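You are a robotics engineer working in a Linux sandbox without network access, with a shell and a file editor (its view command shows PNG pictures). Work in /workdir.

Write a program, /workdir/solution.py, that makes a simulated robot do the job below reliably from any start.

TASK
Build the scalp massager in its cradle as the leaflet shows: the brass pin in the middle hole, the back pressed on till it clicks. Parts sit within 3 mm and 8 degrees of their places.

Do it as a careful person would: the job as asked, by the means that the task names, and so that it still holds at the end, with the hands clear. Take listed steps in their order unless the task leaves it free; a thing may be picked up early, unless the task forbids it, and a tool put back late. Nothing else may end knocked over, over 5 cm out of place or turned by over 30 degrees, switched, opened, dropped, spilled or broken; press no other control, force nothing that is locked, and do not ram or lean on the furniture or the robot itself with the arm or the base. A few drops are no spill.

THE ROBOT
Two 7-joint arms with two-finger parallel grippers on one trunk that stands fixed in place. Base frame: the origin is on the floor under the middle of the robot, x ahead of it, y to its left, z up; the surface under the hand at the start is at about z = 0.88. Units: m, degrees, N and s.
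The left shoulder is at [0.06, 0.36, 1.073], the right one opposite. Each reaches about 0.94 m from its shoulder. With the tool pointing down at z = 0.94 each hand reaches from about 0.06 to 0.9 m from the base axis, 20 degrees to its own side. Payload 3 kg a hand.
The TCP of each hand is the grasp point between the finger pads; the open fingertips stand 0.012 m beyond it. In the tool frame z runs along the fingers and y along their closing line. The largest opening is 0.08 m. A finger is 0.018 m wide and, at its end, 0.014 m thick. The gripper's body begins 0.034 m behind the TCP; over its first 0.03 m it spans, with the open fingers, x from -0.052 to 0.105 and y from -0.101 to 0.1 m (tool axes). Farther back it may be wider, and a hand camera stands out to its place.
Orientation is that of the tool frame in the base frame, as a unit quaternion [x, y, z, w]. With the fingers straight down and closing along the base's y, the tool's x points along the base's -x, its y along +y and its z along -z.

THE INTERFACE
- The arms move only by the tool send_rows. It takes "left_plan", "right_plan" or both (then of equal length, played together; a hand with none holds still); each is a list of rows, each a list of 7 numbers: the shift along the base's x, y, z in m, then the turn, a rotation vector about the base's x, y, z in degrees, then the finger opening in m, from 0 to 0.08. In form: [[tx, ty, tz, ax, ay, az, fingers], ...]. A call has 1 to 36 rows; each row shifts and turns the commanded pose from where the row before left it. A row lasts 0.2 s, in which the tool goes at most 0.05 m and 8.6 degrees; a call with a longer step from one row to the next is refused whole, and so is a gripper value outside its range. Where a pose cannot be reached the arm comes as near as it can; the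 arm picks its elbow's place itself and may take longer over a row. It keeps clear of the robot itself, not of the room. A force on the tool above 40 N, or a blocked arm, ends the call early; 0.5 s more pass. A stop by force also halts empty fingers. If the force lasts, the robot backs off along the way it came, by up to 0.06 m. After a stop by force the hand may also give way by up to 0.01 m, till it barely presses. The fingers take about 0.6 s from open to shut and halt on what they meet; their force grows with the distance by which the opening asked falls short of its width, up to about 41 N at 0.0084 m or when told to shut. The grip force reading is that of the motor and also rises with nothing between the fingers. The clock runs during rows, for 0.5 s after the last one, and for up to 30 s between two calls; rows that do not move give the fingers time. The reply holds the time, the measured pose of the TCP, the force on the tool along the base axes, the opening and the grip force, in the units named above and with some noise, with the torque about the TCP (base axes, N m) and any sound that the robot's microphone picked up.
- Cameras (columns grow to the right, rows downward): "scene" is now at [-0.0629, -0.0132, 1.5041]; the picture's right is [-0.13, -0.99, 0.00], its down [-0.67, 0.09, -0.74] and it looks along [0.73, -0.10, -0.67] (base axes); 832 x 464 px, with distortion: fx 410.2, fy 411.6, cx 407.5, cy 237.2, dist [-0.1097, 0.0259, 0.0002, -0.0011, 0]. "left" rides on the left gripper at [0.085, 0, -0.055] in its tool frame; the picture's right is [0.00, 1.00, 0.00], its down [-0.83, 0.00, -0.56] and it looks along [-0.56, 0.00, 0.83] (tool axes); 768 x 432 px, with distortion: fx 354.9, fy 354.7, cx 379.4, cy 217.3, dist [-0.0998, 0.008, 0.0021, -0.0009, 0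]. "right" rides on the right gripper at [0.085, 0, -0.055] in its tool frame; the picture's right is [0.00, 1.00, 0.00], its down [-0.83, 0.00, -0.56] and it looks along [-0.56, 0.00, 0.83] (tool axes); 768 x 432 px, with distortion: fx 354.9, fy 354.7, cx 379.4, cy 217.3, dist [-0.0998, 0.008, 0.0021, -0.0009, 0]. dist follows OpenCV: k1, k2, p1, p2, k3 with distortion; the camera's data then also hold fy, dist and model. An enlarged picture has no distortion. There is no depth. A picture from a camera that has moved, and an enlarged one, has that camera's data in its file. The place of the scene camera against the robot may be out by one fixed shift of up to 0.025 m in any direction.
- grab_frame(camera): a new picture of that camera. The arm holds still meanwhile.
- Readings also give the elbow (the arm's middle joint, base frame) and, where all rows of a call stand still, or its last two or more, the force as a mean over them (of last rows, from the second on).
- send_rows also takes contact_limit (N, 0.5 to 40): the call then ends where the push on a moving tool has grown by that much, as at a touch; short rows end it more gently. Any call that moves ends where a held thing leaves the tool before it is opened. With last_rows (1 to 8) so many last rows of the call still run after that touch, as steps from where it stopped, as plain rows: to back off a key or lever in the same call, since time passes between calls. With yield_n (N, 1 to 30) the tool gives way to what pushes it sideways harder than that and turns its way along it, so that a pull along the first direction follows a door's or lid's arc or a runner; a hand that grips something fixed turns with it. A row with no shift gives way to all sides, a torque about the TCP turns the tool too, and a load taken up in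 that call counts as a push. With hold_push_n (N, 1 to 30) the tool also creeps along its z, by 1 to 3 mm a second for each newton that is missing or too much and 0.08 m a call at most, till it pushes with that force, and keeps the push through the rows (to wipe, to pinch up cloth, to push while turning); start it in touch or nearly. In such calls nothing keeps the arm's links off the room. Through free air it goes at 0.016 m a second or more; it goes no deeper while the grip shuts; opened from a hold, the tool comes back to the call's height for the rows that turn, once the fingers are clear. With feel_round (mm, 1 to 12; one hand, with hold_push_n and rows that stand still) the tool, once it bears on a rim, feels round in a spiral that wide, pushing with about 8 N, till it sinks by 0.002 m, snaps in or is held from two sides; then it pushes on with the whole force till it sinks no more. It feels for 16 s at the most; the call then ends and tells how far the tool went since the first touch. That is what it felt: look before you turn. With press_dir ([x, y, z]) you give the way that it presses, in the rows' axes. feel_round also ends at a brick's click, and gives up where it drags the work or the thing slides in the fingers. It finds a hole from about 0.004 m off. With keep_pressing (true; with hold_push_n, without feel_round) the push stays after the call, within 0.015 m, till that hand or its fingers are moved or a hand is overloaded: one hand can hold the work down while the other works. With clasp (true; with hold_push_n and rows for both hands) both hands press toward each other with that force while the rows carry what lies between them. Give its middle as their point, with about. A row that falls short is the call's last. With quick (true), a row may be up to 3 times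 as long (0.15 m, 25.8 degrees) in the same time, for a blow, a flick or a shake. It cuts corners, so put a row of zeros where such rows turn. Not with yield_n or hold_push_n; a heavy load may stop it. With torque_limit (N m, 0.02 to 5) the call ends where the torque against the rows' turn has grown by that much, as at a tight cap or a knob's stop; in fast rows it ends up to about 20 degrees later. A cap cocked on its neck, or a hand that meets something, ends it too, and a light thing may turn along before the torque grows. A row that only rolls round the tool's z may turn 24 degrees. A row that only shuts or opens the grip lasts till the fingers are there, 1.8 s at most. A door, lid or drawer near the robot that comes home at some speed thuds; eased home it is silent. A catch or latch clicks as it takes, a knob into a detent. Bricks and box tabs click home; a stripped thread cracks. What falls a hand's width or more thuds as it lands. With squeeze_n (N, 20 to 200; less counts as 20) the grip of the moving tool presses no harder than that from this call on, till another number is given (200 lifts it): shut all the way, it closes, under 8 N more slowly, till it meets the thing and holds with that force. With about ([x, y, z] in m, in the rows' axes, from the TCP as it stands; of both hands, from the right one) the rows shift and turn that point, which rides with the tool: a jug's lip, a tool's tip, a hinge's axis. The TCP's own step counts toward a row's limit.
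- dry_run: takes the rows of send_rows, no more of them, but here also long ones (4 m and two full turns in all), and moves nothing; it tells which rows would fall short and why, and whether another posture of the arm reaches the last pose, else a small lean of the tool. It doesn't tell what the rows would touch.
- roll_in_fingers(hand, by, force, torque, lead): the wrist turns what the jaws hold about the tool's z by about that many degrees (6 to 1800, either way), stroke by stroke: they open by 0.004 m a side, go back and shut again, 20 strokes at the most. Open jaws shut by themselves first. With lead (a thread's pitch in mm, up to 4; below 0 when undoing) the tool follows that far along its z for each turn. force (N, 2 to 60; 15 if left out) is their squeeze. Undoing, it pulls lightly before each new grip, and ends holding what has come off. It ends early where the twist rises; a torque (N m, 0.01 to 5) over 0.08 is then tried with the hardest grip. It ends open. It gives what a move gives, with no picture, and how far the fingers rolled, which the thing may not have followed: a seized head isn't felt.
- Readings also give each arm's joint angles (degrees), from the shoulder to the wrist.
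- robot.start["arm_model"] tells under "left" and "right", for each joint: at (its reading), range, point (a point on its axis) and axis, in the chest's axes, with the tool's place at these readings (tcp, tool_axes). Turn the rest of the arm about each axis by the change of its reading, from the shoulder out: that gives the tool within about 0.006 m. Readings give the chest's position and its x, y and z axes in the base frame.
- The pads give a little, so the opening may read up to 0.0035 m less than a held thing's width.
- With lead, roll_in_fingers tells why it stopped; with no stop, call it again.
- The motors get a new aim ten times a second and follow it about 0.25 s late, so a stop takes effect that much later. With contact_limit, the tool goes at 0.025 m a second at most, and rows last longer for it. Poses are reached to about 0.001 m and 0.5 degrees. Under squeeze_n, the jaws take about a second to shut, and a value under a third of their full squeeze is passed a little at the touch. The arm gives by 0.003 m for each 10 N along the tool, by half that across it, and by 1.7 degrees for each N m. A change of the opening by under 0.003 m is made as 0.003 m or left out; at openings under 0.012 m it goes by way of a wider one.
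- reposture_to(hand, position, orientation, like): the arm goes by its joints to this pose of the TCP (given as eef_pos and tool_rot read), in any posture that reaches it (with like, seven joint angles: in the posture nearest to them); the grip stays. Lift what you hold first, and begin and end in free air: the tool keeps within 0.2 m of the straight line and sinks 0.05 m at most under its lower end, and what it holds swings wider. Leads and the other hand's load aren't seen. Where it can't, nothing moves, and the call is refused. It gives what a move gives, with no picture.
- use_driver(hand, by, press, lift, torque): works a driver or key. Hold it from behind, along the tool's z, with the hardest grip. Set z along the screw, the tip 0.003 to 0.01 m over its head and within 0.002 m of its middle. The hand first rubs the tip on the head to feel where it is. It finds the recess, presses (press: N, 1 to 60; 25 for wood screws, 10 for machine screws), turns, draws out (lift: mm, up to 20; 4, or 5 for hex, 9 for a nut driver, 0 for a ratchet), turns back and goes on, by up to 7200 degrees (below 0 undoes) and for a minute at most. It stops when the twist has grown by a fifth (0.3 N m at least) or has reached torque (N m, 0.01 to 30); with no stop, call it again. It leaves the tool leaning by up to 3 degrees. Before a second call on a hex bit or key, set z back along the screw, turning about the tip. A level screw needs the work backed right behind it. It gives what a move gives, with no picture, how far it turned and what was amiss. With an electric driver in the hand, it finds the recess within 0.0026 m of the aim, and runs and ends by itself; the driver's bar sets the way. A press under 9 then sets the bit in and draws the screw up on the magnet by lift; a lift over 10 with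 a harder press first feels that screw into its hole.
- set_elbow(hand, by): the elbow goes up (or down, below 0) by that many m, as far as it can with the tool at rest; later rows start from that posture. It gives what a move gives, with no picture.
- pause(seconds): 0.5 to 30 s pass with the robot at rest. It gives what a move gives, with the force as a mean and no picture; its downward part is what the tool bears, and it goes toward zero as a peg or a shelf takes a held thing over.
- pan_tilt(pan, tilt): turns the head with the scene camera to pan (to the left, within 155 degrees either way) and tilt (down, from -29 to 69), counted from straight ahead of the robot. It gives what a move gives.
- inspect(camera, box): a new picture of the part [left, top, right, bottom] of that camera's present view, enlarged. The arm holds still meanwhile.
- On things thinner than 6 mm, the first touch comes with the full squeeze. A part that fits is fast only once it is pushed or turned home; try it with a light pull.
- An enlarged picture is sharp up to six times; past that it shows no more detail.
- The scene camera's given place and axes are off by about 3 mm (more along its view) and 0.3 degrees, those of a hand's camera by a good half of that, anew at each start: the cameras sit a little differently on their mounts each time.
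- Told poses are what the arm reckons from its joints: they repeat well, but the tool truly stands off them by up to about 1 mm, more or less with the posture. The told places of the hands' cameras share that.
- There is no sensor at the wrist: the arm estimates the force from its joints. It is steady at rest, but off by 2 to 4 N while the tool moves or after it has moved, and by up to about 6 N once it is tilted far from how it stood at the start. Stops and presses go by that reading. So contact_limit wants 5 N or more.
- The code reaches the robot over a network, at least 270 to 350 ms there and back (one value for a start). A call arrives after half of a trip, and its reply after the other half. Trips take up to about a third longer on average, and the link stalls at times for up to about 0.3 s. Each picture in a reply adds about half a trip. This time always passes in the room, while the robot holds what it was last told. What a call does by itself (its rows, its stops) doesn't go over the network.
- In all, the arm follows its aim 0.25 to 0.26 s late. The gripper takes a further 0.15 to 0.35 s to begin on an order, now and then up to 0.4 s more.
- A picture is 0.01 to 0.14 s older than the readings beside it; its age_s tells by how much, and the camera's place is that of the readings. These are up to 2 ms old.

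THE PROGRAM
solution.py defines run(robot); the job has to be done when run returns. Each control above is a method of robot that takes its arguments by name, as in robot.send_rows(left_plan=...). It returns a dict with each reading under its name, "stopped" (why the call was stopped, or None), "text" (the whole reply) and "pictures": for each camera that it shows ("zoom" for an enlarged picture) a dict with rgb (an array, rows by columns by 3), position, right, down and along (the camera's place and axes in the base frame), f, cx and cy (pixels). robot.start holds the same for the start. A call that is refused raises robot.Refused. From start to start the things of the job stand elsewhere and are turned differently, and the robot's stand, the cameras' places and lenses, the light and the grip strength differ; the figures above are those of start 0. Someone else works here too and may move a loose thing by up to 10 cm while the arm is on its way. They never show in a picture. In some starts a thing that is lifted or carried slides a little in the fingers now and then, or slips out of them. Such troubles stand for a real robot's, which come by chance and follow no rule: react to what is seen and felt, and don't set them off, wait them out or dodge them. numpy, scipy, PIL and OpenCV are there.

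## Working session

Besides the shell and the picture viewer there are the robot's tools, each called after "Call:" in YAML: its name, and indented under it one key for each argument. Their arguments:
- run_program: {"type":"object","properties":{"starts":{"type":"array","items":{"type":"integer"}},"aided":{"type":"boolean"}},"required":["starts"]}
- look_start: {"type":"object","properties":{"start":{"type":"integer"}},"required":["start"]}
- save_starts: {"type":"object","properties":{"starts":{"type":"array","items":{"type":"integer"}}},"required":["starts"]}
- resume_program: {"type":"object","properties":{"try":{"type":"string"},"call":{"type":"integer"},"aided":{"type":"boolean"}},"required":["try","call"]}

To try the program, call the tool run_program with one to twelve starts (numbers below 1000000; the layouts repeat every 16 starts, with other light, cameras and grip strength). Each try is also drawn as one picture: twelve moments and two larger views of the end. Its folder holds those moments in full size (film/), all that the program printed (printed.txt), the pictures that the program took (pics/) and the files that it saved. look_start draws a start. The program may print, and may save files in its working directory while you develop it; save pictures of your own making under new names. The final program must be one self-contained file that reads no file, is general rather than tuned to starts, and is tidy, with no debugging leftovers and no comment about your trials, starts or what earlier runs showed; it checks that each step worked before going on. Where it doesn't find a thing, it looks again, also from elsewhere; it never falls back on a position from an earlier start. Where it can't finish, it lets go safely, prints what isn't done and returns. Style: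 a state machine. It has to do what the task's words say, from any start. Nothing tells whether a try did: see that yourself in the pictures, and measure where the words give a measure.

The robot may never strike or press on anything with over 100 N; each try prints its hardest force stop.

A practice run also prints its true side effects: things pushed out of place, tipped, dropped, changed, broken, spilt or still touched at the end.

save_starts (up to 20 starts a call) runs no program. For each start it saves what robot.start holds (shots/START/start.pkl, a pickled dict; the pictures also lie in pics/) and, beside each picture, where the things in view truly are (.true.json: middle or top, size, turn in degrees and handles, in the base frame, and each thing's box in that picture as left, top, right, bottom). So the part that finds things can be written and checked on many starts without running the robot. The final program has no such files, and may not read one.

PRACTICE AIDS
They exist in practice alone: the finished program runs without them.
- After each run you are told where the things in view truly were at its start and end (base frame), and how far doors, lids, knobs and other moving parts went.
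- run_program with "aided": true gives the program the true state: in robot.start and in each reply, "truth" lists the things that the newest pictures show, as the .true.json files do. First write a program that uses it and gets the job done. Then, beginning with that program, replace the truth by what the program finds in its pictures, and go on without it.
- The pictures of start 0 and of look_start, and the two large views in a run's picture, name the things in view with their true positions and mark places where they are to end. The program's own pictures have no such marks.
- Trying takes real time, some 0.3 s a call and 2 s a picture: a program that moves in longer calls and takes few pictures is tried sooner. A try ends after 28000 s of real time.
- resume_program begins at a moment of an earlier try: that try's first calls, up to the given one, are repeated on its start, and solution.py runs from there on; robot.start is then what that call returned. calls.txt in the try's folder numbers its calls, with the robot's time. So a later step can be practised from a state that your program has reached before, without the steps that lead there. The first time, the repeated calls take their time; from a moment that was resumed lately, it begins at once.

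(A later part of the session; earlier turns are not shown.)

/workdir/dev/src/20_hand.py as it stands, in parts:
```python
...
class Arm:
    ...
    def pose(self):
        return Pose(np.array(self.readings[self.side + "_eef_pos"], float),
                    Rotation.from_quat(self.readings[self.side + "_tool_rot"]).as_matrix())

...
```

```bash
cd /workdir && grep -v -E "usual|^[0-9.]+ [0-9]+   (brass|wooden|pressure|back)|> (choose|pick|set_in|release)|press \[" runs/013_start1/log.txt | cut -c1-170
```

```text
0 0 > find_board
9.1 5 > survey
32.0 15 back 2341 [0.69, 0.69]
32.0 15 pressure disc 9408 [0.88, 0.88]
32.0 15 brass pin 155 [0.34, 0.78]
32.0 15 wooden pin 239 [0.85, 0.47, 0.05, 0.08, 0.85, 0.44]
32.0 15 wooden pin 209 [0.43, 0.27]
32.0 15 wooden pin 213 [0.8, 0.4, 0.08, 0.2, 0.79, 0.32]
32.0 15 wooden pin 92 [0.55, 0.35, 0.05, 0.19, 0.8, 0.42]
32.0 15 board [735.5  45.7 892. ] camera [-0.8 -0.3 -0.9] 9
32.0 15 take brass pin [-71.  -1.   5.] lay_down [-121.  -12.    0.] 25 4.7 [  7.  38.  30.  93. -36.  58. -68.]
53.9 17 hover 0.96 [ 0.  -0.2 -0. ] lag [0. 0. 0.]
61.0 19 down 0.0 lag [-0.2  0.6 -0. ] [ 0.  -1.5 -0.4]
62.4 20 width 0.0131
65.8 21 > lay_down
71.0 23 held 0.98 [-0.2  0.8 -0.6] [-0.  -0.1 -1. ]
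77.4 25 laid 0.0 [-100.    0.   15.] [-134.  -15.   -0.]
82.5 27 > survey
108.6 38 back 2398 [0.7, 0.7]
108.6 38 pressure disc 9571 [0.88, 0.88]
108.6 38 brass pin 152 [0.37, 0.77]
108.6 38 wooden pin 233 [0.87, 0.45, 0.01, 0.12, 0.87, 0.43]
108.6 38 wooden pin 209 [0.44, 0.24]
108.6 38 wooden pin 201 [0.29, 0.8]
108.6 38 wooden pin 89 [0.58, 0.34, 0.07, 0.19, 0.83, 0.43]
108.6 38 board [735.6  45.7 892. ] camera [-0.6 -0.4 -0.9] 9
108.6 38 take brass pin [-84.  15.   6.] set_in [-132.  -39.    0.] 25 3.1 [  3.  38.  40. 101. -71.  69. -55.]
126.9 40 hover 0.79 [ 0.3 -0.  -0. ] lag [0. 0. 0.]
133.9 42 down 0.0 lag [-0.1 -0.2  0.1] [ 0.  -3.2 -1.6]
135.7 43 width 0.0133
145.4 46 held 0.85 [-0.7 -0.4 -0.1] [-0.2  0.4 -0.6]
147.7 47 set [-110.   49.    1.] 4.7 [-24.  64.  64.  72.  -5.  67. -90.] lag [0. 0. 0.]
152.1 48 in 0.0 lag [-0.1  0.8  0.3] [-0.6 -3.2 -4.7]
152.1 49    TRUE part-est [-0.4 -0.5  0.5] tilt 6 head-est [-0.5 -0.7 -0.2] -90.0 est part-seat [-0.3  0.9 22.8]
163.6 54 view shift [ 0.   0.2 -0.3]
163.6 54 head [ 0.2 -0.  31.7] 30.0
163.6 54 take wooden pin [ 30. 165.  22.] set_in [-120.   -1.    0.] 25 5.6 [-19.  47.  43.  81. -34.  65. -91.]
170.3 56 hover 0.62 [ 0.3 -0.3  0. ] lag [0. 0. 0.]
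177.6 58 down 0.0 lag [-0.   0.4 -0.1] [-1.3 -1.6  0.1]
179.4 59 width 0.0133
186.6 62 held 0.72 [ 0.   0.1 -0.5] [-0.   0.3 -0.5]
188.3 63 set [-120.    0.    0.] 5.4 [ -6.  46.  46.  71. -32.  76. -82.] lag [0. 0. 0.]
192.8 64 in 0.0 lag [ 0.4 -0.6 -0.1] [-0.7 -2.7  0.6]
192.8 65    TRUE part-est [-1.3 -1.1 -0.5] tilt 1 head-est [-0.8 -0.8 -0.2] -90.0 est part-seat [ 0.5 -0.7 30.9]
202.2 70 view shift [-0.   0.2 -0.3]
202.2 70 head [ 0.2  0.  31.7] 30.0
202.2 70 take wooden pin [-30. 165.  22.] set_in [-116.   -1.    0.] 25 5.4 [-25.  37.  45.  99. -31.  57. -84.]
209.1 72 hover 0.65 [ 0.4 -0.3  0. ] lag [0. 0. 0.]
216.4 74 down 0.0 lag [-0.1  0.2 -0. ] [-0.4 -3.8  0. ]
218.0 75 width 0.0133
225.2 78 held 0.83 [-0.1  0.1 -0.5] [-0.   0.3 -0.5]
226.9 79 set [-120.   -0.    0.] 5.4 [ -7.  43.  46.  76. -31.  73. -80.] lag [0. 0. 0.]
231.3 80 in 0.0 lag [-0.3  0.4  0.7] [ 1.8 -3.7 -0.5]
231.3 81    TRUE part-est [-0.7 -0.1 -0.4] tilt 1 head-est [-0.8 -0.8 -0.2] -90.0 est part-seat [-0.4  0.4 31.7]
240.6 86 view shift [ 0.   0.2 -0.5]
240.6 86 head [ 0.3  0.1 31.7] 29.5
240.6 86 take wooden pin [ 90. 165.  22.] set_in [-161.  -13.   -0.] 25 5.4 [ -16.   53.   43.   73.  -48.   60. -127.]
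247.4 88 hover 0.6 [-0.1 -0.3  0. ] lag [0. 0. 0.]
254.6 90 down 0.0 lag [-0.5 -0.1 -0.1] [ 0.5 -0.4 -0.9]
256.2 91 width 0.0133
263.4 94 held 0.79 [0.6 0.4 0.1] [ 0.1 -0.2  0. ]
265.7 95 set [-160.  -12.   -1.] 4.8 [  -5.   46.   46.   73.  -45.   69. -115.] lag [0. 0. 0.]
270.1 96 in 0.0 lag [0.3 0.6 0.4] [ 0.5 -2.7 -1.4]
270.1 97    TRUE part-est [-0.  -0.2 -0.1] tilt 1 head-est [-0.8 -0.8 -0.2] -90.0 est part-seat [ 0.3  0.7 31.4]
279.3 102 view shift [-0.2  0.1 -0.5]
279.3 102 head [ 0.3  0.1 31.7] 30.0
279.3 102 take wooden pin [-83. 209.   4.] set_in [-88. -28.   0.] 25 4.4 [-10.  31.  33. 105. -46.  69. -43.]
286.8 104 hover 0.84 [-0.7 -0.5  0. ] lag [0. 0. 0.]
293.8 106 down 0.0 lag [0.5 0.1 0.6] [-1.1 -3.6 -0.9]
295.6 107 width 0.0129
304.9 110 held 0.91 [0.9 0.2 0. ] [0.4 0.8 0.7]
307.1 111 set [-90.  52.   1.] 4.4 [-28.  54.  63.  91.   6.  40. -81.] lag [0. 0. 0.]
311.6 112 in 0.0 lag [-0.4  0.7 -1. ] [ 1.9 -3.5 -2.5]
311.6 113    TRUE part-est [-0.4 -0.5  0.8] tilt 1 head-est [-0.8 -0.8 -0.2] -90.0 est part-seat [-0.4  0.8 27.5]
323.0 118 view shift [-0.1  0.2  0.3]
323.0 118 head [ 0.  -0.2 31.7] 30.0
323.0 118 take wooden pin [14. 64.  5.] lay_down [84. -0.  0.] 50 2.3 [ 15.  43.   6.  79.  -5.  58. 107.]
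335.3 120 hover -1.0 [0. 0. 0.] lag [0. 0. 0.]
342.4 122 down 0.0 lag [ 0.5 -0.1 -0.1] [ 1.  -3.5 -0.5]
344.0 123 width 0.0431
347.4 124 > lay_down
361.8 127 held 0.74 [ 0.4 -0.7  0.5] [-0.1 -0.7 -0.5]
368.3 129 laid 0.0 [-101.   -1.   15.] [136.  -0.  -1.]
373.1 131 > survey
402.1 143 back 2905 [0.07, 0.1]
402.1 143 back 2388 [0.68, 0.68]
402.1 143 pressure disc 9526 [0.88, 0.88]
402.1 143 wooden pin 256 [0.42, 0.47, 0.08, 0.23, 0.11, 0.32]
402.1 143 wooden pin 192 [0.8, 0.48, 0.1, 0.17, 0.81, 0.34]
402.1 143 wooden pin 173 [0.46, 0.89]
402.1 143 board [735.6  45.8 892. ] camera [-0.4 -0.4 -0.6] 9
402.1 143 take wooden pin [-97.  -3.   5.] set_in [-130.  -45.    0.] 25 4.8 [  2.  45.  49.  99. -80.  82. -48.]
419.8 145 hover 0.89 [-0.2 -0.2 -0. ] lag [0. 0. 0.]
426.8 147 down 0.0 lag [ 0.4 -0.   0.7] [-1.9 -4.1 -1.2]
428.4 148 width 0.0131
439.0 151 held 0.89 [ 0.   0.5 -0.4] [-0.2  0.7 -0.3]
441.3 152 set [-30.  38.   0.] 3.9 [-16.  38.  45.  99. -53.  20.  29.] lag [0. 0. 0.]
445.7 153 in 0.0 lag [-0.1 -0.1 -0.3] [ 1.5 -3.2 -1.3]
445.7 154    TRUE part-est [-0.3 -0.5  0.5] tilt 0 head-est [-0.6 -0.8 -0.2] -90.0 est part-seat [-0.2 -0.3 25.7]
456.4 159 view shift [ 0.   0.1 -0.6]
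456.4 159 head [-0.3  0.1 31.7] 30.0
456.4 159 take wooden pin [-50.  71.   5.] lay_down [-4. -0.  0.] 18 4.6 [-16.  40.  44.  99. -33.  55.  37.]
465.0 161 hover 0.95 [ 0.3 -0.1  0. ] lag [0. 0. 0.]
472.3 163 down 0.0 lag [ 0.8  0.1 -0.1] [ 0.6 -3.2 -0.2]
473.9 164 width 0.0076
477.3 165 > lay_down
485.7 167 held 0.96 [0.2 0.5 0.8] [ 0.4 -0.1 -0.3]
492.2 169 laid 0.0 [-101.   -0.   16.] [-134.   -2.   -0.]
497.0 171 > survey
522.9 182 back 2382 [0.68, 0.68]
522.9 182 pressure disc 9484 [0.86, 0.86]
522.9 182 wooden pin 240 [0.32, 0.52, 0.3, 0.35, 0.18, 0.26]
522.9 182 wooden pin 167 [0.47, 0.28, 0.3, 0.35, 0.87, 0.2]
522.9 182 board [735.7  45.8 891.9] camera [-0.4 -0.4 -0.6] 9
522.9 182 take wooden pin [-108.   -2.    6.] set_in [-142.  -52.    0.] 25 5.2 [ -3.  42.  52. 109. -91.  80. -48.]
539.0 184 hover 0.92 [-0.1  0.2 -0. ] lag [0. 0. 0.]
546.2 186 down 0.0 lag [ 0.7 -0.5  0.5] [-0.8 -5.3 -0.6]
547.9 187 width 0.0131
557.1 190 held 0.72 [ 0.3 -0.1 -0.6] [-0.2 -0.2 -0.3]
559.4 191 set [-140.   32.   -0.] 3.8 [  -2.   72.   69.   35.  -32.  103. -104.] lag [0. 0. 0.]
563.8 192 in 0.0 lag [-0.2 -0.   0.2] [-0.4 -3.9 -0.9]
563.8 193    TRUE part-est [ 0.2 -0.7  0.6] tilt 1 head-est [-0.7 -0.8 -0.2] -90.0 est part-seat [-0.1 -0.1 28.7]
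575.1 198 view shift [ 0.   0.  -0.3]
575.1 198 head [ 0.2  0.  31.7] 30.0
575.1 198 take pressure disc [-120.  -75.    9.] set_in [-143.    0.   -0.] 24 6.0 [-14.  57.  66.  92. -55.  69. -79.]
581.2 200 hover 0.76 [-0.1  0.  -0. ] lag [0. 0. 0.]
588.3 202 down 0.0 lag [ 0.7 -0.1  0.7] [ 1.1 -2.7 -0.1]
589.9 203 width 0.0108
597.7 206 held 0.8 [0.2 0.3 0.1] [0.1 0.3 0.1]
599.4 207 set [-130.    0.   -0.] 11.3 [-10.  58.  63.  66. -49.  82. -85.] lag [0. 0. 0.]
604.4 208 in 0.0 lag [ 0.2 -0.1  0.4] [-0.5 -3.9  1.6]
604.4 209    TRUE part-est [-1.1 -0.8 -0.1] tilt 0 head-est [-0.9 -0.9 -0.2] -90.0 est part-seat [ 0.2 -0.1 -0.1]
614.1 214 view shift [ 0.3 -0.1 -0.1]
614.1 214 head [ 0.2  0.  31.7] 30.0
614.1 214 take back [  60. -140.   26.] set_in [145. -30.   0.] 52 8.0 [  -0.   74.   64.   59.  -73.   48. -159.]
620.8 216 hover 0.85 [-0.4  0.  -0. ] lag [0. 0. 0.]
628.1 218 down 0.0 lag [0.1 0.2 0.3] [ 1.2 -2.2 -0.8]
630.0 219 width 0.0342
637.2 222 held 0.69 [ 0.5 -0.3 -0.3] [ 0.9 -1.  -0. ]
637.2 222 held again 0.69 [ 0.5 -0.3 -0.3] [ 0.9 -1.  -0. ]
640.3 223 set [140. -30.  -1.] 12.0 [ -34.   58.   77.   96.  -69.   47. -161.] lag [0. 0. 0.]
645.2 224    !! stopped in row 21 (left hand): the force on the tool changed by as much as  None
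645.2 224 in 1.8 lag [-0.1  0.1  1.8] [ 2.4 -0.8 -0.8]
645.2 225    TRUE part-est [-0.8 -0.9  1.1] tilt 0 head-est [-0.9 -0.9 -0.2] -90.0 est part-seat [-0.  -0.1  1.3]
645.2 225 > press
670.8 241    !!  snap
680.8 247 view shift [-0.   0.  -0.4]
680.8 247 head [ 1.4  0.1 31.7] 30.0
680.8 247 > finish
688.1 248    !! stopped in row 30 (left hand): the arm was blocked; the commanded pose is n None
688.1 248 PRINT Setback: the left arm was stopped on its way (stopped in row 30 (left hand): the arm was blocked; the commanded pose is now the measured one)
688.1 248 > recover
688.1 248 > survey
709.6 258 back 2905 [0.06, 0.11]
709.6 258 back 983 [0.06, 0.06]
709.6 258 back 754 [0.06, 0.06]
709.6 258 back 612 [0.05, 0.2]
709.6 258 back 228 [0.01, 0.09]
709.6 258 back 2905 [0.06, 0.11]
709.6 258 back 983 [0.06, 0.06]
709.6 258 back 754 [0.06, 0.06]
709.6 258 back 612 [0.05, 0.2]
709.6 258 back 228 [0.01, 0.09]
709.6 258 wooden pin 18 [0.0, 0.03, 0.0, 0.0, 0.0, 0.0]
709.6 258 board [735.6  45.7 892. ] camera [-0.6 -0.4 -0.6] 0
709.6 258 PRINT No brass pin is in sight; looking again.
709.6 258 > survey
767.8 278 back 2750 [0.07, 0.11]
767.8 278 back 839 [0.06, 0.06]
767.8 278 back 724 [0.06, 0.05]
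767.8 278 back 605 [0.05, 0.2]
767.8 278 back 186 [0.01, 0.1]
767.8 278 back 2750 [0.07, 0.11]
767.8 278 back 839 [0.06, 0.06]
767.8 278 back 724 [0.06, 0.05]
767.8 278 back 605 [0.05, 0.2]
767.8 278 back 186 [0.01, 0.1]
767.8 278 wooden pin 18 [0.0, 0.1, 0.0, 0.0, 0.0, 0.0]
767.8 278 wooden pin 26 [0.24, 0.27]
767.8 278 wooden pin 21 [0.29, 0.21]
767.8 278 board [735.7  45.8 892. ] camera [-0.5 -0.3 -0.4] 0
767.8 278 PRINT No brass pin is in sight; looking again.
798.5 281 > survey
840.6 301 back 1603 [0.08, 0.03]
840.6 301 back 1277 [0.14, 0.11]
840.6 301 back 610 [0.06, 0.16]
840.6 301 back 525 [0.05, 0.04]
840.6 301 back 228 [0.03, 0.02]
840.6 301 back 1603 [0.08, 0.03]
840.6 301 back 1277 [0.14, 0.11]
840.6 301 back 610 [0.06, 0.16]
840.6 301 back 525 [0.05, 0.04]
840.6 301 back 228 [0.03, 0.02]
840.6 301 wooden pin 22 [0.24, 0.22]
840.6 301 wooden pin 7 [0.0, 0.0]
840.6 301 wooden pin 9 [0.11, 0.09]
840.6 301 board [735.6  45.2 891.4] camera [ 1.7 -0.6 -3.9] 0
840.6 301 PRINT No brass pin is in sight; looking again.
869.1 303 > survey
910.4 323 back 2839 [0.06, 0.12]
910.4 323 back 980 [0.06, 0.05]
910.4 323 back 751 [0.05, 0.06]
910.4 323 back 624 [0.05, 0.21]
910.4 323 back 164 [0.01, 0.09]
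910.4 323 back 2839 [0.06, 0.12]
910.4 323 back 980 [0.06, 0.05]
910.4 323 back 751 [0.05, 0.06]
910.4 323 back 624 [0.05, 0.21]
910.4 323 back 164 [0.01, 0.09]
910.4 323 wooden pin 21 [0.0, 0.08, 0.0, 0.0, 0.0, 0.0]
910.4 323 wooden pin 22 [0.28, 0.27]
910.4 323 wooden pin 19 [0.26, 0.17]
910.4 323 board [735.7  45.8 891.6] camera [-0.7 -0.4 -0.2] 0
910.4 323 PRINT No brass pin is in sight; looking again.
910.4 323 > give_up
910.4 323 PRINT Not done: brass pin, wooden pin, pressure disc, back.
```

View /workdir/runs/013_start1/film.png

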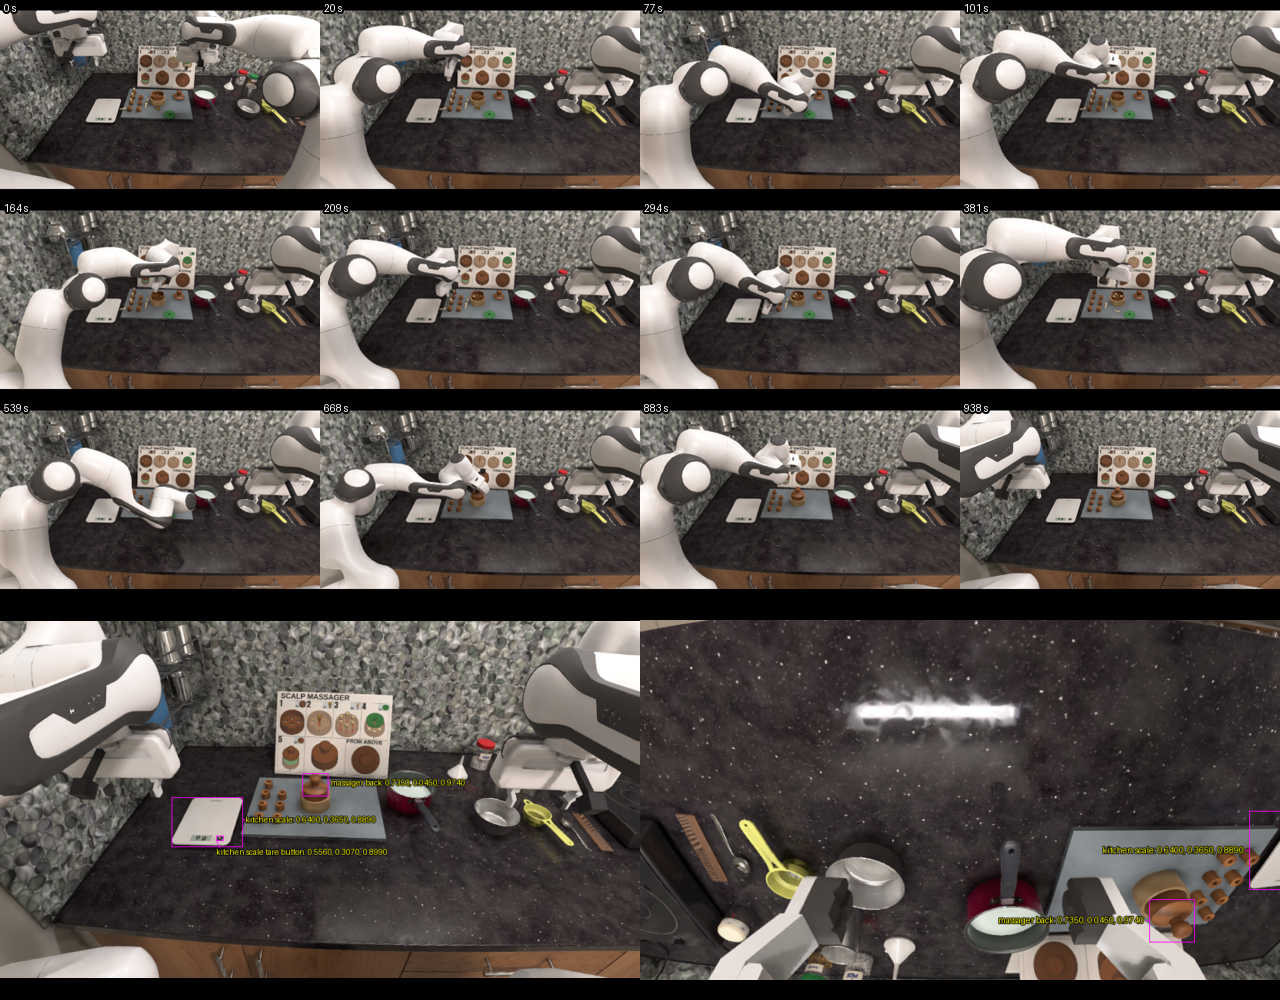

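```bash
cd /workdir && grep -E "^[0-9.]+ (24[5-9]|250) " runs/013_start1/detail.txt | cut -c1-900; echo; grep -E "^[0-9.]+ (183) " runs/013_start1/detail.txt | cut -c1-900
```

```text
679.4 245   CALL send_rows 9 {} t: 679.4 | left_eef_pos: [0.7274, 0.0528, 1.0574] | left_tool_rot: [0.931, -0.343, 0.118, 0.042] | left_ft_force: [0.8, -2.9, -1.2] | left_mean force: [0.34, -3.06, -1.73] | left_wrist_torque: [0.25, -0.03, -0.04] | left_grip_width: 0.0443 | left_finger_force: 0.0 | left_joint angles: [-26.9, 56.1, 77.5, 83.8, -57.6, 69.0, -168.8] | left_elbow: [0.3391, 0.411, 1.235] | left joints allow a turn about the tool's z of: [40.0, -310.0]
679.4 245       rest [-0.5  0.1  0.2] [-0.1 -0.4 -0.2]
680.8 246   CALL send_rows 1 {} t: 680.8 | left_eef_pos: [0.7275, 0.0528, 1.0574] | left_tool_rot: [0.931, -0.343, 0.115, 0.044] | left_ft_force: [0.8, -2.4, -3.6] | left_mean force: [0.88, -2.53, -3.1] | left_wrist_torque: [0.01, -0.12, 0.0] | left_grip_width: 0.08 | left_finger_force: 0.0 | left_joint angles: [-26.6, 56.2, 77.5, 83.3, -57.3, 69.5, -169.1] | left_elbow: [0.34, 0.41, 1.2339] | left joints allow a turn about the tool's z of: [40.0, -310.0]
680.8 247   CALL grab_frame 0 {'camera': 'left'} taken
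680.8 247 view shift [-0.   0.  -0.4]
680.8 247 head [ 1.4  0.1 31.7] 30.0
680.8 247   brass pin -1.0 [0. 0. 0.]
680.8 247   wooden pin -1.0 [0. 0. 0.]
680.8 247   wooden pin -1.0 [0. 0. 0.]
680.8 247   wooden pin -1.0 [0. 0. 0.]
680.8 247   wooden pin -1.0 [0. 0. 0.]
680.8 247   wooden pin -1.0 [0. 0. 0.]
680.8 247   wooden pin -1.0 [0. 0. 0.]
680.8 247   pressure disc -1.0 [0. 0. 0.]
680.8 247   back 0.68 [-0.1 -0.3 -0. ]
680.8 247 > choose
680.8 247    cpu 0.0
680.8 247 > finish
688.1 248   CALL send_rows 36 {} t: 688.1 | left_eef_pos: [0.4419, 0.2901, 1.17] | left_tool_rot: [0.41, 0.912, 0.012, -0.022] | left_ft_force: [1.4, -2.1, -2.3] | left_wrist_torque: [0.21, 0.31, -0.03] | left_grip_width: 0.08 | left_finger_force: 0.1 | left_joint angles: [-113.5, 42.8, 138.6, 131.3, -27.6, 86.9, -11.8] | left_elbow: [0.0419, 0.537, 1.347] | left joints allow a turn about the tool's z of: [230.0, -140.0] | the left forearm leant on something, up to 19 N | stops so far: 1 | stopped in row 30 (left hand): the arm was blocked; the commanded pose is now the measured one
688.1 248    !! stopped in row 30 (left hand): the arm was blocked; the commanded pose is n None
688.1 248 PRINT Setback: the left arm was stopped on its way (stopped in row 30 (left hand): the arm was blocked; the commanded pose is now the measured one)
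688.1 248 > recover
688.1 248 > survey
692.0 249   CALL send_rows 15 {} t: 692.0 | left_eef_pos: [0.6211, 0.0765, 1.1063] | left_tool_rot: [0.003, 1.0, 0.0, 0.001] | left_ft_force: [-0.4, -1.8, -0.8] | left_mean force: [0.0, -2.02, -0.93] | left_wrist_torque: [0.01, -0.07, -0.02] | left_grip_width: 0.08 | left_finger_force: 0.2 | left_joint angles: [-107.3, -19.7, 127.0, 96.1, 16.4, 72.3, 16.0] | left_elbow: [0.1679, 0.2331, 1.354] | left joints allow a turn about the tool's z of: [230.0, -120.0] | the left forearm leant on something, up to 14 N | stops so far: 1
692.0 249       rest [ 0.4  0.7 -0.6] [ 0.  -0.1 -0.4]
692.0 250   CALL grab_frame 0 {'camera': 'left'} taken

539.0 183   CALL send_rows 16 {} t: 539.0 | left_eef_pos: [0.6125, 0.0325, 0.9535] | left_tool_rot: [0.85, 0.296, 0.413, -0.141] | left_ft_force: [-2.2, -3.6, -1.1] | left_wrist_torque: [0.07, -0.18, 0.29] | left_grip_width: 0.0249 | left_finger_force: 0.0 | left_joint angles: [-5.9, 37.6, 56.3, 109.5, -88.3, 79.9, -51.7] | left_elbow: [0.2953, 0.315, 1.2961] | left joints allow a turn about the tool's z of: [150.0, -170.0]
539.0 183       rest [ 0.3  1.  -0.1] [-0.4  0.   0. ]
```

```bash
cd /workdir && for k in 0 2; do echo == $k; grep -v -E "usual|^[0-9.]+ [0-9]+   (brass|wooden|pressure|back)|> (choose|pick|set_in|release|survey|recover)|press \[|view shift| head \[|board \[| back [0-9]|disc [0-9]| down 0.0| in 0.0|width" runs/013_start$k/log.txt | cut -c1-150; done
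```

```text
== 0
0 0 > find_board
33.0 15 wooden pin 194 [0.39, 0.85]
33.0 15 take brass pin [-30. 110.  18.] set_in [-172.   -0.   -0.] 25 5.6 [  -2.   34.   34.   97.  -23.   55. -131.]
47.8 17 hover 0.82 [-0.1  0.4  0. ] lag [0. 0. 0.]
64.7 23 held 0.81 [-0.1  0.  -0.4] [-0.  -0.2 -0.4]
66.5 24 set [-170.   -0.   -0.] 10.1 [  13.   47.   34.   65.  -25.   76. -126.] lag [0. 0. 0.]
70.9 26    TRUE part-est [-2.4  0.1  1. ] tilt 0 head-est [-2.2 -0.7 -0.2] -90.0 est part-seat [ 0.2  0.3 20.2]
81.1 31 take wooden pin [-90. 110.  21.] set_in [-162.   -0.   -0.] 25 5.4 [  -3.   25.   35.  111.  -19.   50. -120.]
88.3 33 hover 0.67 [0.  0.2 0. ] lag [0. 0. 0.]
104.5 39 held 0.9 [0.3 0.2 0.6] [ 0.9 -0.3  0.6]
106.8 40 set [-160.   -1.   -1.] 5.6 [  11.   43.   32.   69.  -23.   74. -118.] lag [0. 0. 0.]
111.3 42    TRUE part-est [-2.4 -1.1 -0.2] tilt 0 head-est [-2.4 -0.8 -0.2] -90.0 est part-seat [ 0.6  0.5 30.7]
121.3 47 take wooden pin [ 30. 165.  21.] set_in [-119.   -1.    0.] 25 5.6 [  2.  37.  24.  88. -17.  58. -88.]
128.9 49 hover 0.67 [-0.2  0.3  0. ] lag [0. 0. 0.]
145.3 55 held 0.88 [ 0.1 -0.  -0.1] [ 0.4  0.4 -0.1]
147.7 56 set [-120.   -1.    1.] 5.6 [ 14.  38.  28.  75. -19.  71. -77.] lag [0. 0. 0.]
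152.1 58    TRUE part-est [-1.7 -1.8  0.3] tilt 1 head-est [-2.4 -0.8 -0.1] -90.0 est part-seat [-0.1 -0.1 31.2]
161.7 63 take wooden pin [-30. 165.  21.] set_in [-107.   -1.    0.] 25 5.6 [  1.  28.  24. 104. -15.  52. -75.]
168.9 65 hover 0.88 [-0.2  0.4  0. ] lag [0. 0. 0.]
185.4 71 held 0.88 [-0.  -0.3 -0.1] [ 0.3  0.5 -0.1]
187.7 72 set [-110.   -0.    1.] 5.8 [ 18.  41.  25.  70. -18.  72. -67.] lag [0. 0. 0.]
192.2 74    TRUE part-est [-1.8 -1.6  1.1] tilt 0 head-est [-2.3 -0.9 -0.1] -90.0 est part-seat [ 0.4 -0.3 30.3]
202.1 79 take wooden pin [ 90. 165.  21.] set_in [-135.   -7.    0.] 25 5.4 [   5.   47.   23.   72.  -25.   63. -103.]
209.2 81 hover 0.66 [-0.1 -0.1  0. ] lag [0. 0. 0.]
226.7 87 held 0.88 [-0.1 -1.7 -0.4] [ 0.2 -0.8 -0.3]
229.2 88 set [160.  -6.   1.] 5.0 [   7.   46.   39.   69.  -29.   68. -155.] lag [0. 0. 0.]
233.7 90    TRUE part-est [-2.  -0.   0.1] tilt 0 head-est [-2.3 -0.9 -0.1] -90.0 est part-seat [-0.3 -0.6 31.3]
243.6 95 take wooden pin [-90. 165.  21.] set_in [119.   0.  -0.] 25 5.4 [ -23.   26.   51.  116.  -27.   50. -198.]
251.0 97 hover 0.93 [ 0.2 -0.3  0. ] lag [0. 0. 0.]
267.4 103 held 0.96 [ 0.4 -0.2 -0.3] [ 0.2 -0.8 -0.3]
269.8 104 set [120.   0.  -1.] 5.2 [  13.   53.   43.   57.  -34.   81. -192.] lag [0. 0. 0.]
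274.3 106    TRUE part-est [-1.8 -0.   0.5] tilt 1 head-est [-2.4 -0.6 -0.1] -90.0 est part-seat [-1.5 -0.6 30.8]
284.1 111 take wooden pin [ 15. 134.   5.] lay_down [35. -0.  0.] 25 1.4 [22. 34.  3. 95. -2. 52. 61.]
302.4 114 hover 0.82 [0.  0.4 0. ] lag [0. 0. 0.]
308.1 116    !! stopped in row 15 (left hand): the force on the tool changed by as much as  None
308.1 116 down 16.6 lag [ 0.9 -0.3 16.6] [1.  1.7 0.6]
308.1 116 PRINT Setback: the fingers met something above the wooden pin
335.9 128 wooden pin 196 [0.39, 0.86]
335.9 128 take wooden pin [ 15. 134.   5.] lay_down [-145.   -0.    0.] 25 1.4 [   9.   35.   19.   95.  -14.   53. -112.]
355.7 130 hover 0.91 [-0.   0.3  0. ] lag [0. 0. 0.]
368.8 134 > lay_down
374.6 136 held 0.81 [ 0.4  1.7 -0.7] [ 0.3 -0.2  1.3]
381.4 138 laid 0.0 [-100.   -0.   20.] [-133.    3.   -0.]
413.0 151 wooden pin 190 [0.42, 0.9]
413.0 151 take wooden pin [-80.  18.   5.] lay_down [-137.  -12.    0.] 23 4.6 [ 21.  33.  21.  98. -30.  52. -78.]
430.6 153 hover 0.93 [-0.5  0.4  0. ] lag [0. 0. 0.]
442.8 157 > lay_down
447.9 159 held 0.82 [ 0.5 -0.2 -1. ] [-0.5 -0.3  2. ]
454.6 161 laid 0.0 [-99.   0.  20.] [-157.   -8.   -0.]
486.9 174 wooden pin 201 [0.19, 0.45, 0.16, 0.18, 0.01, 0.05]
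486.9 174 wooden pin 129 [0.49, 0.88]
486.9 174 take wooden pin [-84.   2.   6.] lay_down [-156.  -12.    0.] 23 4.6 [ 20.  32.  22. 101. -31.  47. -95.]
504.9 176 hover 0.91 [-0.1  0.5 -0. ] lag [0. 0. 0.]
517.3 180 > lay_down
521.9 182 held 0.95 [ 0.2 -0.1  0.2] [ 0.3 -0.5  0. ]
528.6 184 laid 0.0 [-100.   -1.   18.] [-157.  -12.   -0.]
560.4 197 wooden pin 185 [0.86, 0.47, 0.0, 0.07, 0.88, 0.38]
560.4 197 take wooden pin [-85.   6.   6.] lay_down [-158.  -12.    0.] 23 4.6 [ 20.  32.  22. 103. -31.  46. -98.]
577.7 199 hover 0.94 [-0.   0.5 -0. ] lag [0. 0. 0.]
590.2 203 > lay_down
594.9 205 held 0.83 [ 0.1 -0.1 -0.8] [-0.5 -0.   1.3]
601.5 207 laid 0.0 [-99.   0.  19.] [-158.   -7.    0.]
634.0 220 wooden pin 200 [0.18, 0.6, 0.2, 0.34, 0.04, 0.04]
634.0 220 take wooden pin [-96.   6.  23.] lay_down [-122.  -12.    0.] 23 4.6 [ 23.  34.  21.  96. -28.  57. -64.]
651.6 222 hover 0.37 [-0.3  0.6  0. ] lag [0. 0. 0.]
664.6 226 > lay_down
671.0 228 held 0.01 [-0.1  0.1  0. ] [ 0.5 -0.   0.5]
671.0 228 held again 0.49 [ 8.6 -0.4  8.8] [-1.9 -1.4 -2.8]
677.6 230 held 0.53 [ 0.1 -0.   0.1] [0.3 0.2 0.4]
677.6 230 held again 0.53 [ 0.1 -0.   0.1] [0.3 0.2 0.4]
682.9 232    !! stopped in row 10 (left hand): the force on the tool changed by as much as  None
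682.9 232 laid 13.6 [-120.   40.   23.] [-158.   38.    0.]
715.3 245 wooden pin 155 [0.45, 0.46, 0.36, 0.43, 0.03, 0.04]
715.3 245 wooden pin 105 [0.46, 0.4]
715.3 245 wooden pin 44 [0.12, 0.28, 0.17, 0.48, 0.06, 0.05]
715.3 245 wooden pin 27 [0.0, 0.43, 0.0, 0.0, 0.0, 0.0]
715.3 245 wooden pin 22 [0.16, 0.28, 0.07, 0.15, 0.24, 0.19]
715.3 245 PRINT No wooden pin is in sight; looking again.
772.3 265 wooden pin 146 [0.82, 0.46, 0.0, 0.0, 0.85, 0.36]
772.3 265 take wooden pin [-123.   34.    6.] set_in [154. -54.   0.] 25 4.7 [  -8.   26.   44.  125. -141.   26.  -46.]
797.5 267 hover 0.89 [-0.3 -0.2 -0. ] lag [0. 0. 0.]
819.3 274 held 0.85 [-0.8  2.1  0.2] [-0.3  1.2  0. ]
821.7 275 set [-30.  31.  -1.] 5.5 [ 11.  32.  25.  96. -28.  26.  22.] lag [0. 0. 0.]
826.1 277    TRUE part-est [-1.  -1.   0.8] tilt 1 head-est [-2.1 -1.  -0.1] -90.0 est part-seat [ 0.1  0.2 28.5]
836.7 282 take pressure disc [-160.  -31.    7.] set_in [-1. 17.  0.] 24 6.0 [ 26.  25.  19. 114. -36.  35.  71.]
843.7 284 hover 0.84 [-0.9 -0.2 -0. ] lag [0. 0. 0.]
861.3 290 held 0.82 [-0.2  0.5  0.1] [-0.2  0.5  0.1]
863.1 291 set [-0. -0.  0.] 10.4 [ 20.  44.  22.  65. -16.  74.  40.] lag [0. 0. 0.]
868.1 293    TRUE part-est [-1.1 -0.4  1. ] tilt 0 head-est [-1.8 -1.2 -0.1] -90.0 est part-seat [ 0.2  0.2 -0. ]
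877.8 298 take back [  60. -140.   27.] set_in [-36.  30.  -0.] 52 8.0 [ 27.  64.  24.  51. -31.  39.  15.]
884.0 300 hover 0.49 [-0.5 -0.7 -0. ] lag [0. 0. 0.]
900.8 306 held 0.69 [ 0.7  0.4 -0.2] [ 0.8  1.2 -0.2]
900.8 306 held again 0.69 [ 0.7  0.4 -0.2] [ 0.8  1.2 -0.2]
904.2 307 set [-40.  30.   1.] 12.0 [  3.  29.  34.  99. -24.  28.   7.] lag [0. 0. 0.]
909.1 309    TRUE part-est [-1.1 -0.2  1.5] tilt 0 head-est [-2. -1. -0.] -90.0 est part-seat [0.2 0.2 1. ]
909.1 309 > press
937.4 326    !!  snap
948.6 332 > finish
955.5 334 PRINT The massager is built and its back has clicked home.
== 2
0 0 > find_board
32.1 15 wooden pin 222 [0.89, 0.39]
32.1 15 take brass pin [-30. 110.  18.] set_in [-178.   -0.   -0.] 25 5.6 [  -0.   32.   21.   96.  -14.   54. -152.]
47.0 17 hover 0.61 [-0.7  0.3  0. ] lag [0. 0. 0.]
64.0 23 held 0.75 [ 0.5  0.3 -0.3] [-0.3  0.4 -0.2]
66.5 24 set [-180.    1.    0.] 10.1 [  10.   43.   23.   67.  -16.   74. -148.] lag [0. 0. 0.]
70.9 26    TRUE part-est [2.3 0.7 0.7] tilt 1 head-est [1.2 0.5 0.1] -90.0 est part-seat [-0.1 -0.1 19.9]
80.6 31 take wooden pin [ 30. 110.  22.] set_in [-177.   -0.   -0.] 25 5.4 [   2.   43.   20.   78.  -16.   62. -152.]
87.2 33 hover 0.47 [-0.5 -0.2  0. ] lag [0. 0. 0.]
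103.1 39 held 0.8 [ 0.1  0.  -0.7] [-0.5  0.5 -0.6]
105.5 40 set [-180.    1.    1.] 6.0 [   7.   40.   24.   71.  -16.   73. -149.] lag [0. 0. 0.]
110.0 42    TRUE part-est [1.6 0.7 1.3] tilt 1 head-est [1.  0.5 0.1] -90.0 est part-seat [ 0.1 -0.2 30.4]
119.6 47 take wooden pin [-90. 110.  22.] set_in [-157.   -1.   -0.] 25 5.4 [   0.   22.   21.  111.  -12.   48. -130.]
126.7 49 hover 0.52 [-0.4 -0.4  0. ] lag [0. 0. 0.]
142.8 55 held 0.88 [ 0.   0.  -0.1] [ 0.3 -0.1 -0.1]
144.7 56 set [-160.   -0.   -0.] 6.0 [   8.   36.   23.   77.  -14.   69. -128.] lag [0. 0. 0.]
149.1 58    TRUE part-est [1.6 0.  0.7] tilt 1 head-est [0.9 0.5 0.1] -90.0 est part-seat [-0.   0.2 30.9]
158.7 63 take wooden pin [ 30. 165.  22.] set_in [-120.   -1.    0.] 25 5.4 [   2.   39.   13.   83.  -10.   59. -102.]
165.9 65 hover 0.56 [-0.3 -0.6  0. ] lag [0. 0. 0.]
182.7 71 held 0.79 [ 0.4  0.6 -0. ] [-0.3 -0.3 -0. ]
185.1 72 set [-120.    1.   -1.] 5.4 [ 14.  39.  18.  72. -10.  73. -88.] lag [0. 0. 0.]
189.5 74    TRUE part-est [0.9 1.6 1. ] tilt 2 head-est [0.9 0.4 0.1] -90.0 est part-seat [ 0.6 -0.1 31.5]
199.2 79 take wooden pin [-30. 165.  22.] set_in [-116.   -1.    0.] 25 5.4 [  1.  28.  14. 101.  -9.  52. -97.]
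206.5 81 hover 0.58 [ 0.4 -0.5  0. ] lag [0. 0. 0.]
223.2 87 held 0.75 [ 0.4 -0.3 -0.4] [-0.8 -0.5 -0.4]
225.7 88 set [-120.    2.   -0.] 5.0 [ 16.  44.  16.  62. -10.  75. -89.] lag [0. 0. 0.]
230.1 90    TRUE part-est [0.6 0.8 0.4] tilt 2 head-est [0.9 0.4 0.1] -90.0 est part-seat [ 0.6  0.6 31.2]
239.8 95 take wooden pin [ 90. 165.  22.] set_in [-140.  -13.   -0.] 25 5.4 [   5.   47.   11.   71.  -22.   57. -116.]
246.7 97 hover 0.49 [-0.3 -0.2 -0. ] lag [0. 0. 0.]
263.1 103 held 0.79 [ 0.3  0.2 -0.1] [ 0.  -0.3 -0.1]
265.6 104 set [-140.  -12.   -1.] 4.8 [  16.   40.   15.   69.  -23.   69. -104.] lag [0. 0. 0.]
270.0 106    TRUE part-est [1.2 0.8 0.9] tilt 1 head-est [0.8 0.4 0.1] -90.0 est part-seat [-0.3 -0.2 30.7]
279.5 111 take wooden pin [-63. 184.   5.] lay_down [-97. -24.   0.] 23 4.6 [ 14.  27.   2. 106. -31.  55. -61.]
288.6 113 hover 0.84 [ 0.1 -0.6  0. ] lag [0. 0. 0.]
301.0 117 > lay_down
309.9 119 held 0.93 [0.6 1.1 0.6] [0.7 0.6 0.4]
315.9 121 laid 0.0 [-119.    0.   20.] [ 44. -24.  -0.]
344.8 134 wooden pin 244 [0.41, 0.58, 0.31, 0.21, 0.04, 0.05]
344.8 134 take wooden pin [-122.    5.   24.] lay_down [105. -36.   0.] 23 4.6 [ 19.  22.   9. 120.  61.  27.  78.]
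370.0 137 hover 0.02 [-0.   0.4  0. ] lag [0. 0. 0.]
370.0 137 PRINT Setback: the wooden pin is not where it was seen
399.1 149 wooden pin 244 [0.45, 0.59, 0.3, 0.2, 0.05, 0.06]
399.1 149 take wooden pin [-122.    4.   24.] lay_down [108. -24.   0.] 23 4.4 [ 20.  22.   9. 120.  33.  25. 107.]
424.1 152 hover 0.06 [-0.3  0.4  0. ] lag [0. 0. 0.]
424.1 152 PRINT Setback: the wooden pin is not where it was seen
453.3 164 wooden pin 241 [0.36, 0.61, 0.29, 0.21, 0.05, 0.04]
453.3 164 take wooden pin [-122.    5.   24.] lay_down [-80.  -0.   0.] 18 4.5 [  6.  26.  25. 107. -14.  49. -41.]
472.9 166 hover 0.07 [ 0.1 -0.2  0. ] lag [0. 0. 0.]
472.9 166 PRINT Setback: the wooden pin is not where it was seen
501.4 178 wooden pin 235 [0.41, 0.6, 0.32, 0.39, 0.06, 0.05]
501.4 178 take wooden pin [-122.    5.   24.] lay_down [-71.  24.   0.] 23 4.6 [ -5.  25.  34. 122.  11.  21. -56.]
521.0 180 hover 0.0 [-0.2  0.6 -0. ] lag [0. 0. 0.]
521.0 180 PRINT Setback: the wooden pin is not where it was seen
549.3 192 wooden pin 242 [0.34, 0.61, 0.31, 0.19, 0.05, 0.04]
549.3 192 take wooden pin [-122.    5.   24.] lay_down [133.  -0.   0.] 23 4.0 [  -1.   29.   33.  107.  -20.   50. -185.]
566.1 194 hover 0.04 [ 0.3  0.1 -0. ] lag [0. 0. 0.]
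566.1 194 PRINT Setback: the wooden pin is not where it was seen
599.6 207 wooden pin 241 [0.43, 0.6, 0.27, 0.19, 0.05, 0.05]
599.6 207 take wooden pin [-122.    5.   24.] lay_down [138. -12.   0.] 23 4.2 [   6.   22.   23.  118.  -11.   30. -186.]
615.8 209 hover 0.03 [ 0.   0.5 -0. ] lag [0. 0. 0.]
615.8 209 PRINT Setback: the wooden pin is not where it was seen
649.0 222 wooden pin 205 [0.36, 0.86]
649.0 222 take wooden pin [-109.   11.    5.] set_in [-135.  -51.    0.] 25 5.6 [ 17.  33.  28. 107. -75.  70. -48.]
663.5 224 hover 0.83 [ 0.   0.1 -0. ] lag [0. 0. 0.]
683.3 230 held 0.74 [ 2.6 -0.3 -1. ] [-0.6 -0.4  1.1]
685.7 231 set [-30.  36.  -0.] 3.9 [  7.  29.  19. 102. -15.  14.   5.] lag [0. 0. 0.]
690.2 233    TRUE part-est [ 1.   0.6 -0.7] tilt 4 head-est [ 1.2  0.4 -0.1] -90.0 est part-seat [ 0.4  0.  26.1]
701.1 238 PRINT Setback: a wooden pin does not show in its place
723.0 248 take pressure disc [84.  9.  9.] set_in [ 5. 10.  0.] 24 2.0 [ 15.  59.  16.  54. -20.  61.  36.]
742.5 251 hover 0.0 [ 0.5 -0.2  0. ] lag [0. 0. 0.]
742.5 251 PRINT Setback: the pressure disc is not where it was seen
770.1 263 take pressure disc [84.  9.  9.] set_in [ 6. 10.  0.] 24 2.2 [ 13.  59.  20.  53. -24.  62.  38.]
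789.2 266 hover 0.0 [0.9 0.3 0. ] lag [0. 0. 0.]
789.2 266 PRINT Setback: the pressure disc is not where it was seen
816.8 278 take pressure disc [84.  9.  9.] set_in [-29.  10.  -0.] 24 2.2 [  3.  62.  35.  55. -33.  61.   5.]
833.8 280 hover 0.62 [0.4 0.  0. ] lag [0. 0. 0.]
850.7 286 held 0.79 [-0.4 -0.7 -0.3] [-0.4 -0.7 -0.3]
852.5 287 set [-30.  10.   0.] 9.2 [ -5.  39.  39.  82. -27.  58.   9.] lag [0. 0. 0.]
857.5 289    TRUE part-est [0.1 0.6 0.4] tilt 0 head-est [ 1.1  0.4 -0.1] -90.0 est part-seat [ 0.  -0.2  0.5]
867.4 294 take back [  60. -140.   26.] set_in [-36.  30.  -0.] 52 8.0 [ 12.  61.  33.  62. -37.  36.  11.]
873.2 296 hover 0.75 [0.4 0.1 0. ] lag [0. 0. 0.]
890.0 302 held 0.68 [-0.1 -0.6 -0.1] [-0.1 -0.7 -0.1]
890.0 302 held again 0.68 [-0.1 -0.6 -0.1] [-0.1 -0.7 -0.1]
892.9 303 set [-40.  30.  -0.] 12.0 [-18.  34.  48. 100. -29.  29.   1.] lag [0. 0. 0.]
897.9 305    TRUE part-est [ 1.   0.7 -0.1] tilt 0 head-est [ 1.2  0.4 -0. ] -90.0 est part-seat [0.2 0.7 1.6]
897.9 305 > press
923.0 320    !!  snap
934.0 326 > finish
940.7 328 PRINT The massager is built and its back has clicked home.
```

```bash
cd /workdir && cat > dev/brief.sh <<'EOF'
#!/bin/bash
# essential lines of run folders
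for d in "$@"; do echo "== $d"; grep -E "take |PRINT|!!|held again|laid|Trace|Error|NOTE" $d/log.txt | grep -v -E "take .*\[ *-?(30|90)\. 1(10|65)\. +(18|21|22)\.\] set_in|the force on the tool changed|!! +snap" | sed -E 's/\. +/ /g; s/\[ +/[/g; s/\.\]/]/g; s/wooden pin/wood/; s/; the commanded pose.*//' | cut -c1-${W:-130}; grep -o -E "the (left|right) [a-z ]+ (leant|hit|struck|touched|pressed|bumped)[^|]*" $d/detail.txt | sort | uniq -c; done
EOF
chmod +x dev/brief.sh; dev/brief.sh runs/013_start3; grep -h -o -E "\| [a-z][^|:]*(\||$)" runs/013_*/detail.txt | sed -E 's/[0-9.]+/N/g' | sort | uniq -c | sort -rn | head; grep -E "^[0-9.]+ [0-9]+ +(hover|held|down|width|wooden pin [0-9]{2,}|brass pin [0-9]{2,})" runs/013_start3/log.txt | head -24 | cut -c1-100
```

```text
== runs/013_start3
33.4 15 take brass pin [-36 87 5] lay_down [-73 -0 0] 48 1.6 [5 31 23 103 -15 49 -39]
77.6 23 held again 0.91 [1.1 0.5 2.8] [-2.8 -0.4 -4.3]
86.7 26    !! stopped in row 2 (left hand): the held thing left the tool; the commanded p None
86.7 26 PRINT Setback: the left arm was stopped on its way (stopped in row 2 (left hand): the held thing left the tool
94.2 28 PRINT Setback: the brass pin is no longer in the fingers
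126.2 40 take pressure disc [-165 -105 6] lay_down [179 -15 0] 24 6.0 [15 31 34 109 -43 42 -104]
179.1 51 laid 0.0 [-99 -0 24] [0 -0 -0]
208.8 64 take brass pin [-168 -38 -6] lay_down [175 -0 0] 48 3.8 [17 26 26 114 -16 44 -133]
248.5 72 held again 0.94 [-0.3 -0.2  0.9] [-1.6 -0.6 -4.4]
262.0 76 laid 0.0 [-100 -80 15] [157 -16 -0]
296.9 90 take brass pin [-111 -69 6] set_in [-141 -50 0] 25 5.6 [35 38 22 97 -69 73 -50]
476.0 154 take wood [19 73 5] lay_down [-77 12 0] 23 5.4 [5 36 21 96 -3 43 -54]
512.5 164 laid 0.0 [-120 -60 17] [23 12 0]
541.7 177 take wood [-119 -60 6] set_in [-157 -53 0] 25 5.6 [26 32 29 110 -84 64 -50]
596.2 193 take wood [-70 112 5] lay_down [-79 -0 0] 25 3.4 [2 26 26 111 -15 46 -42]
624.5 201 held again 0.81 [-6.3  6.1 21.3] [4.9 -1.2 -1.6]
636.9 205    !! stopped in row 7 (left hand): the held thing left the tool; the commanded p None
636.9 205 laid 20.9 [-80 -100 16] [-135 -34 0]
669.0 218 take wood [-48 -75 6] set_in [-136 -52 0] 25 5.6 [31 50 28 79 -74 83 -54]
724.3 234 PRINT Setback: a wood does not show in its place
747.0 244 take wood [62 167 5] lay_down [-166 -0 0] 50 2.2 [-13 47 38 83 -31 60 -133]
783.3 252 held again 0.71 [-1.7 -1.3 -0.5] [1.5 -1.4  0.2]
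790.7 254 laid 0.0 [-101 59 16] [108 -0 1]
827.1 268 take wood [-110 89 5] set_in [180 -33 0] 25 5.4 [-21 20 49 132 -87 27 -80]
879.4 284 take pressure disc [-100 1 9] set_in [-143 0 -0] 24 6.0 [-5 35 45 105 -30 53 -89]
920.2 300 take back [78 -128 27] set_in [145 -30 0] 52 8.0 [9 63 44 63 -55 40 -156]
999.0 335 PRINT The massager is built and its back has clicked home.
      2 | the left forearm leant on something, up to N N |
33.4 15 brass pin 146 [0.86, 0.41]
33.4 15 wooden pin 187 [0.37, 0.88]
33.4 15 wooden pin 191 [0.8, 0.48]
33.4 15 wooden pin 183 [0.44, 0.9]
55.9 17 hover 0.84 [-0.1 -0.4  0. ] lag [0. 0. 0.]
63.3 19 down 0.0 lag [-0.2 -0.2  0.4] [2.1 0.6 1.6]
65.1 20 width 0.0372
77.6 23 held 0.34 [ 0.3 -0.   0.4] [ 0.2 -0.   0.3]
77.6 23 held again 0.91 [1.1 0.5 2.8] [-2.8 -0.4 -4.3]
84.4 25 held 0.96 [-0.3 -0.7 -0.1] [-0.1 -0.7 -0.3]
126.2 40 brass pin 174 [0.34, 0.57, 0.27, 0.32, 0.33, 0.67]
126.2 40 wooden pin 193 [0.49, 0.9]
126.2 40 wooden pin 180 [0.82, 0.52, 0.0, 0.03, 0.82, 0.39]
126.2 40 wooden pin 184 [0.9, 0.51, 0.22, 0.32, 0.89, 0.41]
149.5 42 hover 0.92 [-0.1 -0.  -0. ] lag [0. 0. 0.]
156.9 44 down 0.0 lag [-0.1  0.  -0.9] [ 0.2 -0.5  1.2]
158.6 45 width 0.0106
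172.6 49 held 0.73 [0.9 0.3 0.9] [1.  0.3 0.9]
208.8 64 brass pin 168 [0.23, 0.51, 0.09, 0.35, 0.29, 0.45]
208.8 64 brass pin 127 [0.27, 0.65, 0.23, 0.15, 0.29, 0.68]
208.8 64 wooden pin 196 [0.38, 0.89]
208.8 64 wooden pin 182 [0.83, 0.52, 0.0, 0.03, 0.83, 0.38]
208.8 64 wooden pin 182 [0.89, 0.5, 0.22, 0.3, 0.89, 0.41]
229.8 66 hover 0.72 [-0.5  0.2 -0. ] lag [0. 0. 0.]
```

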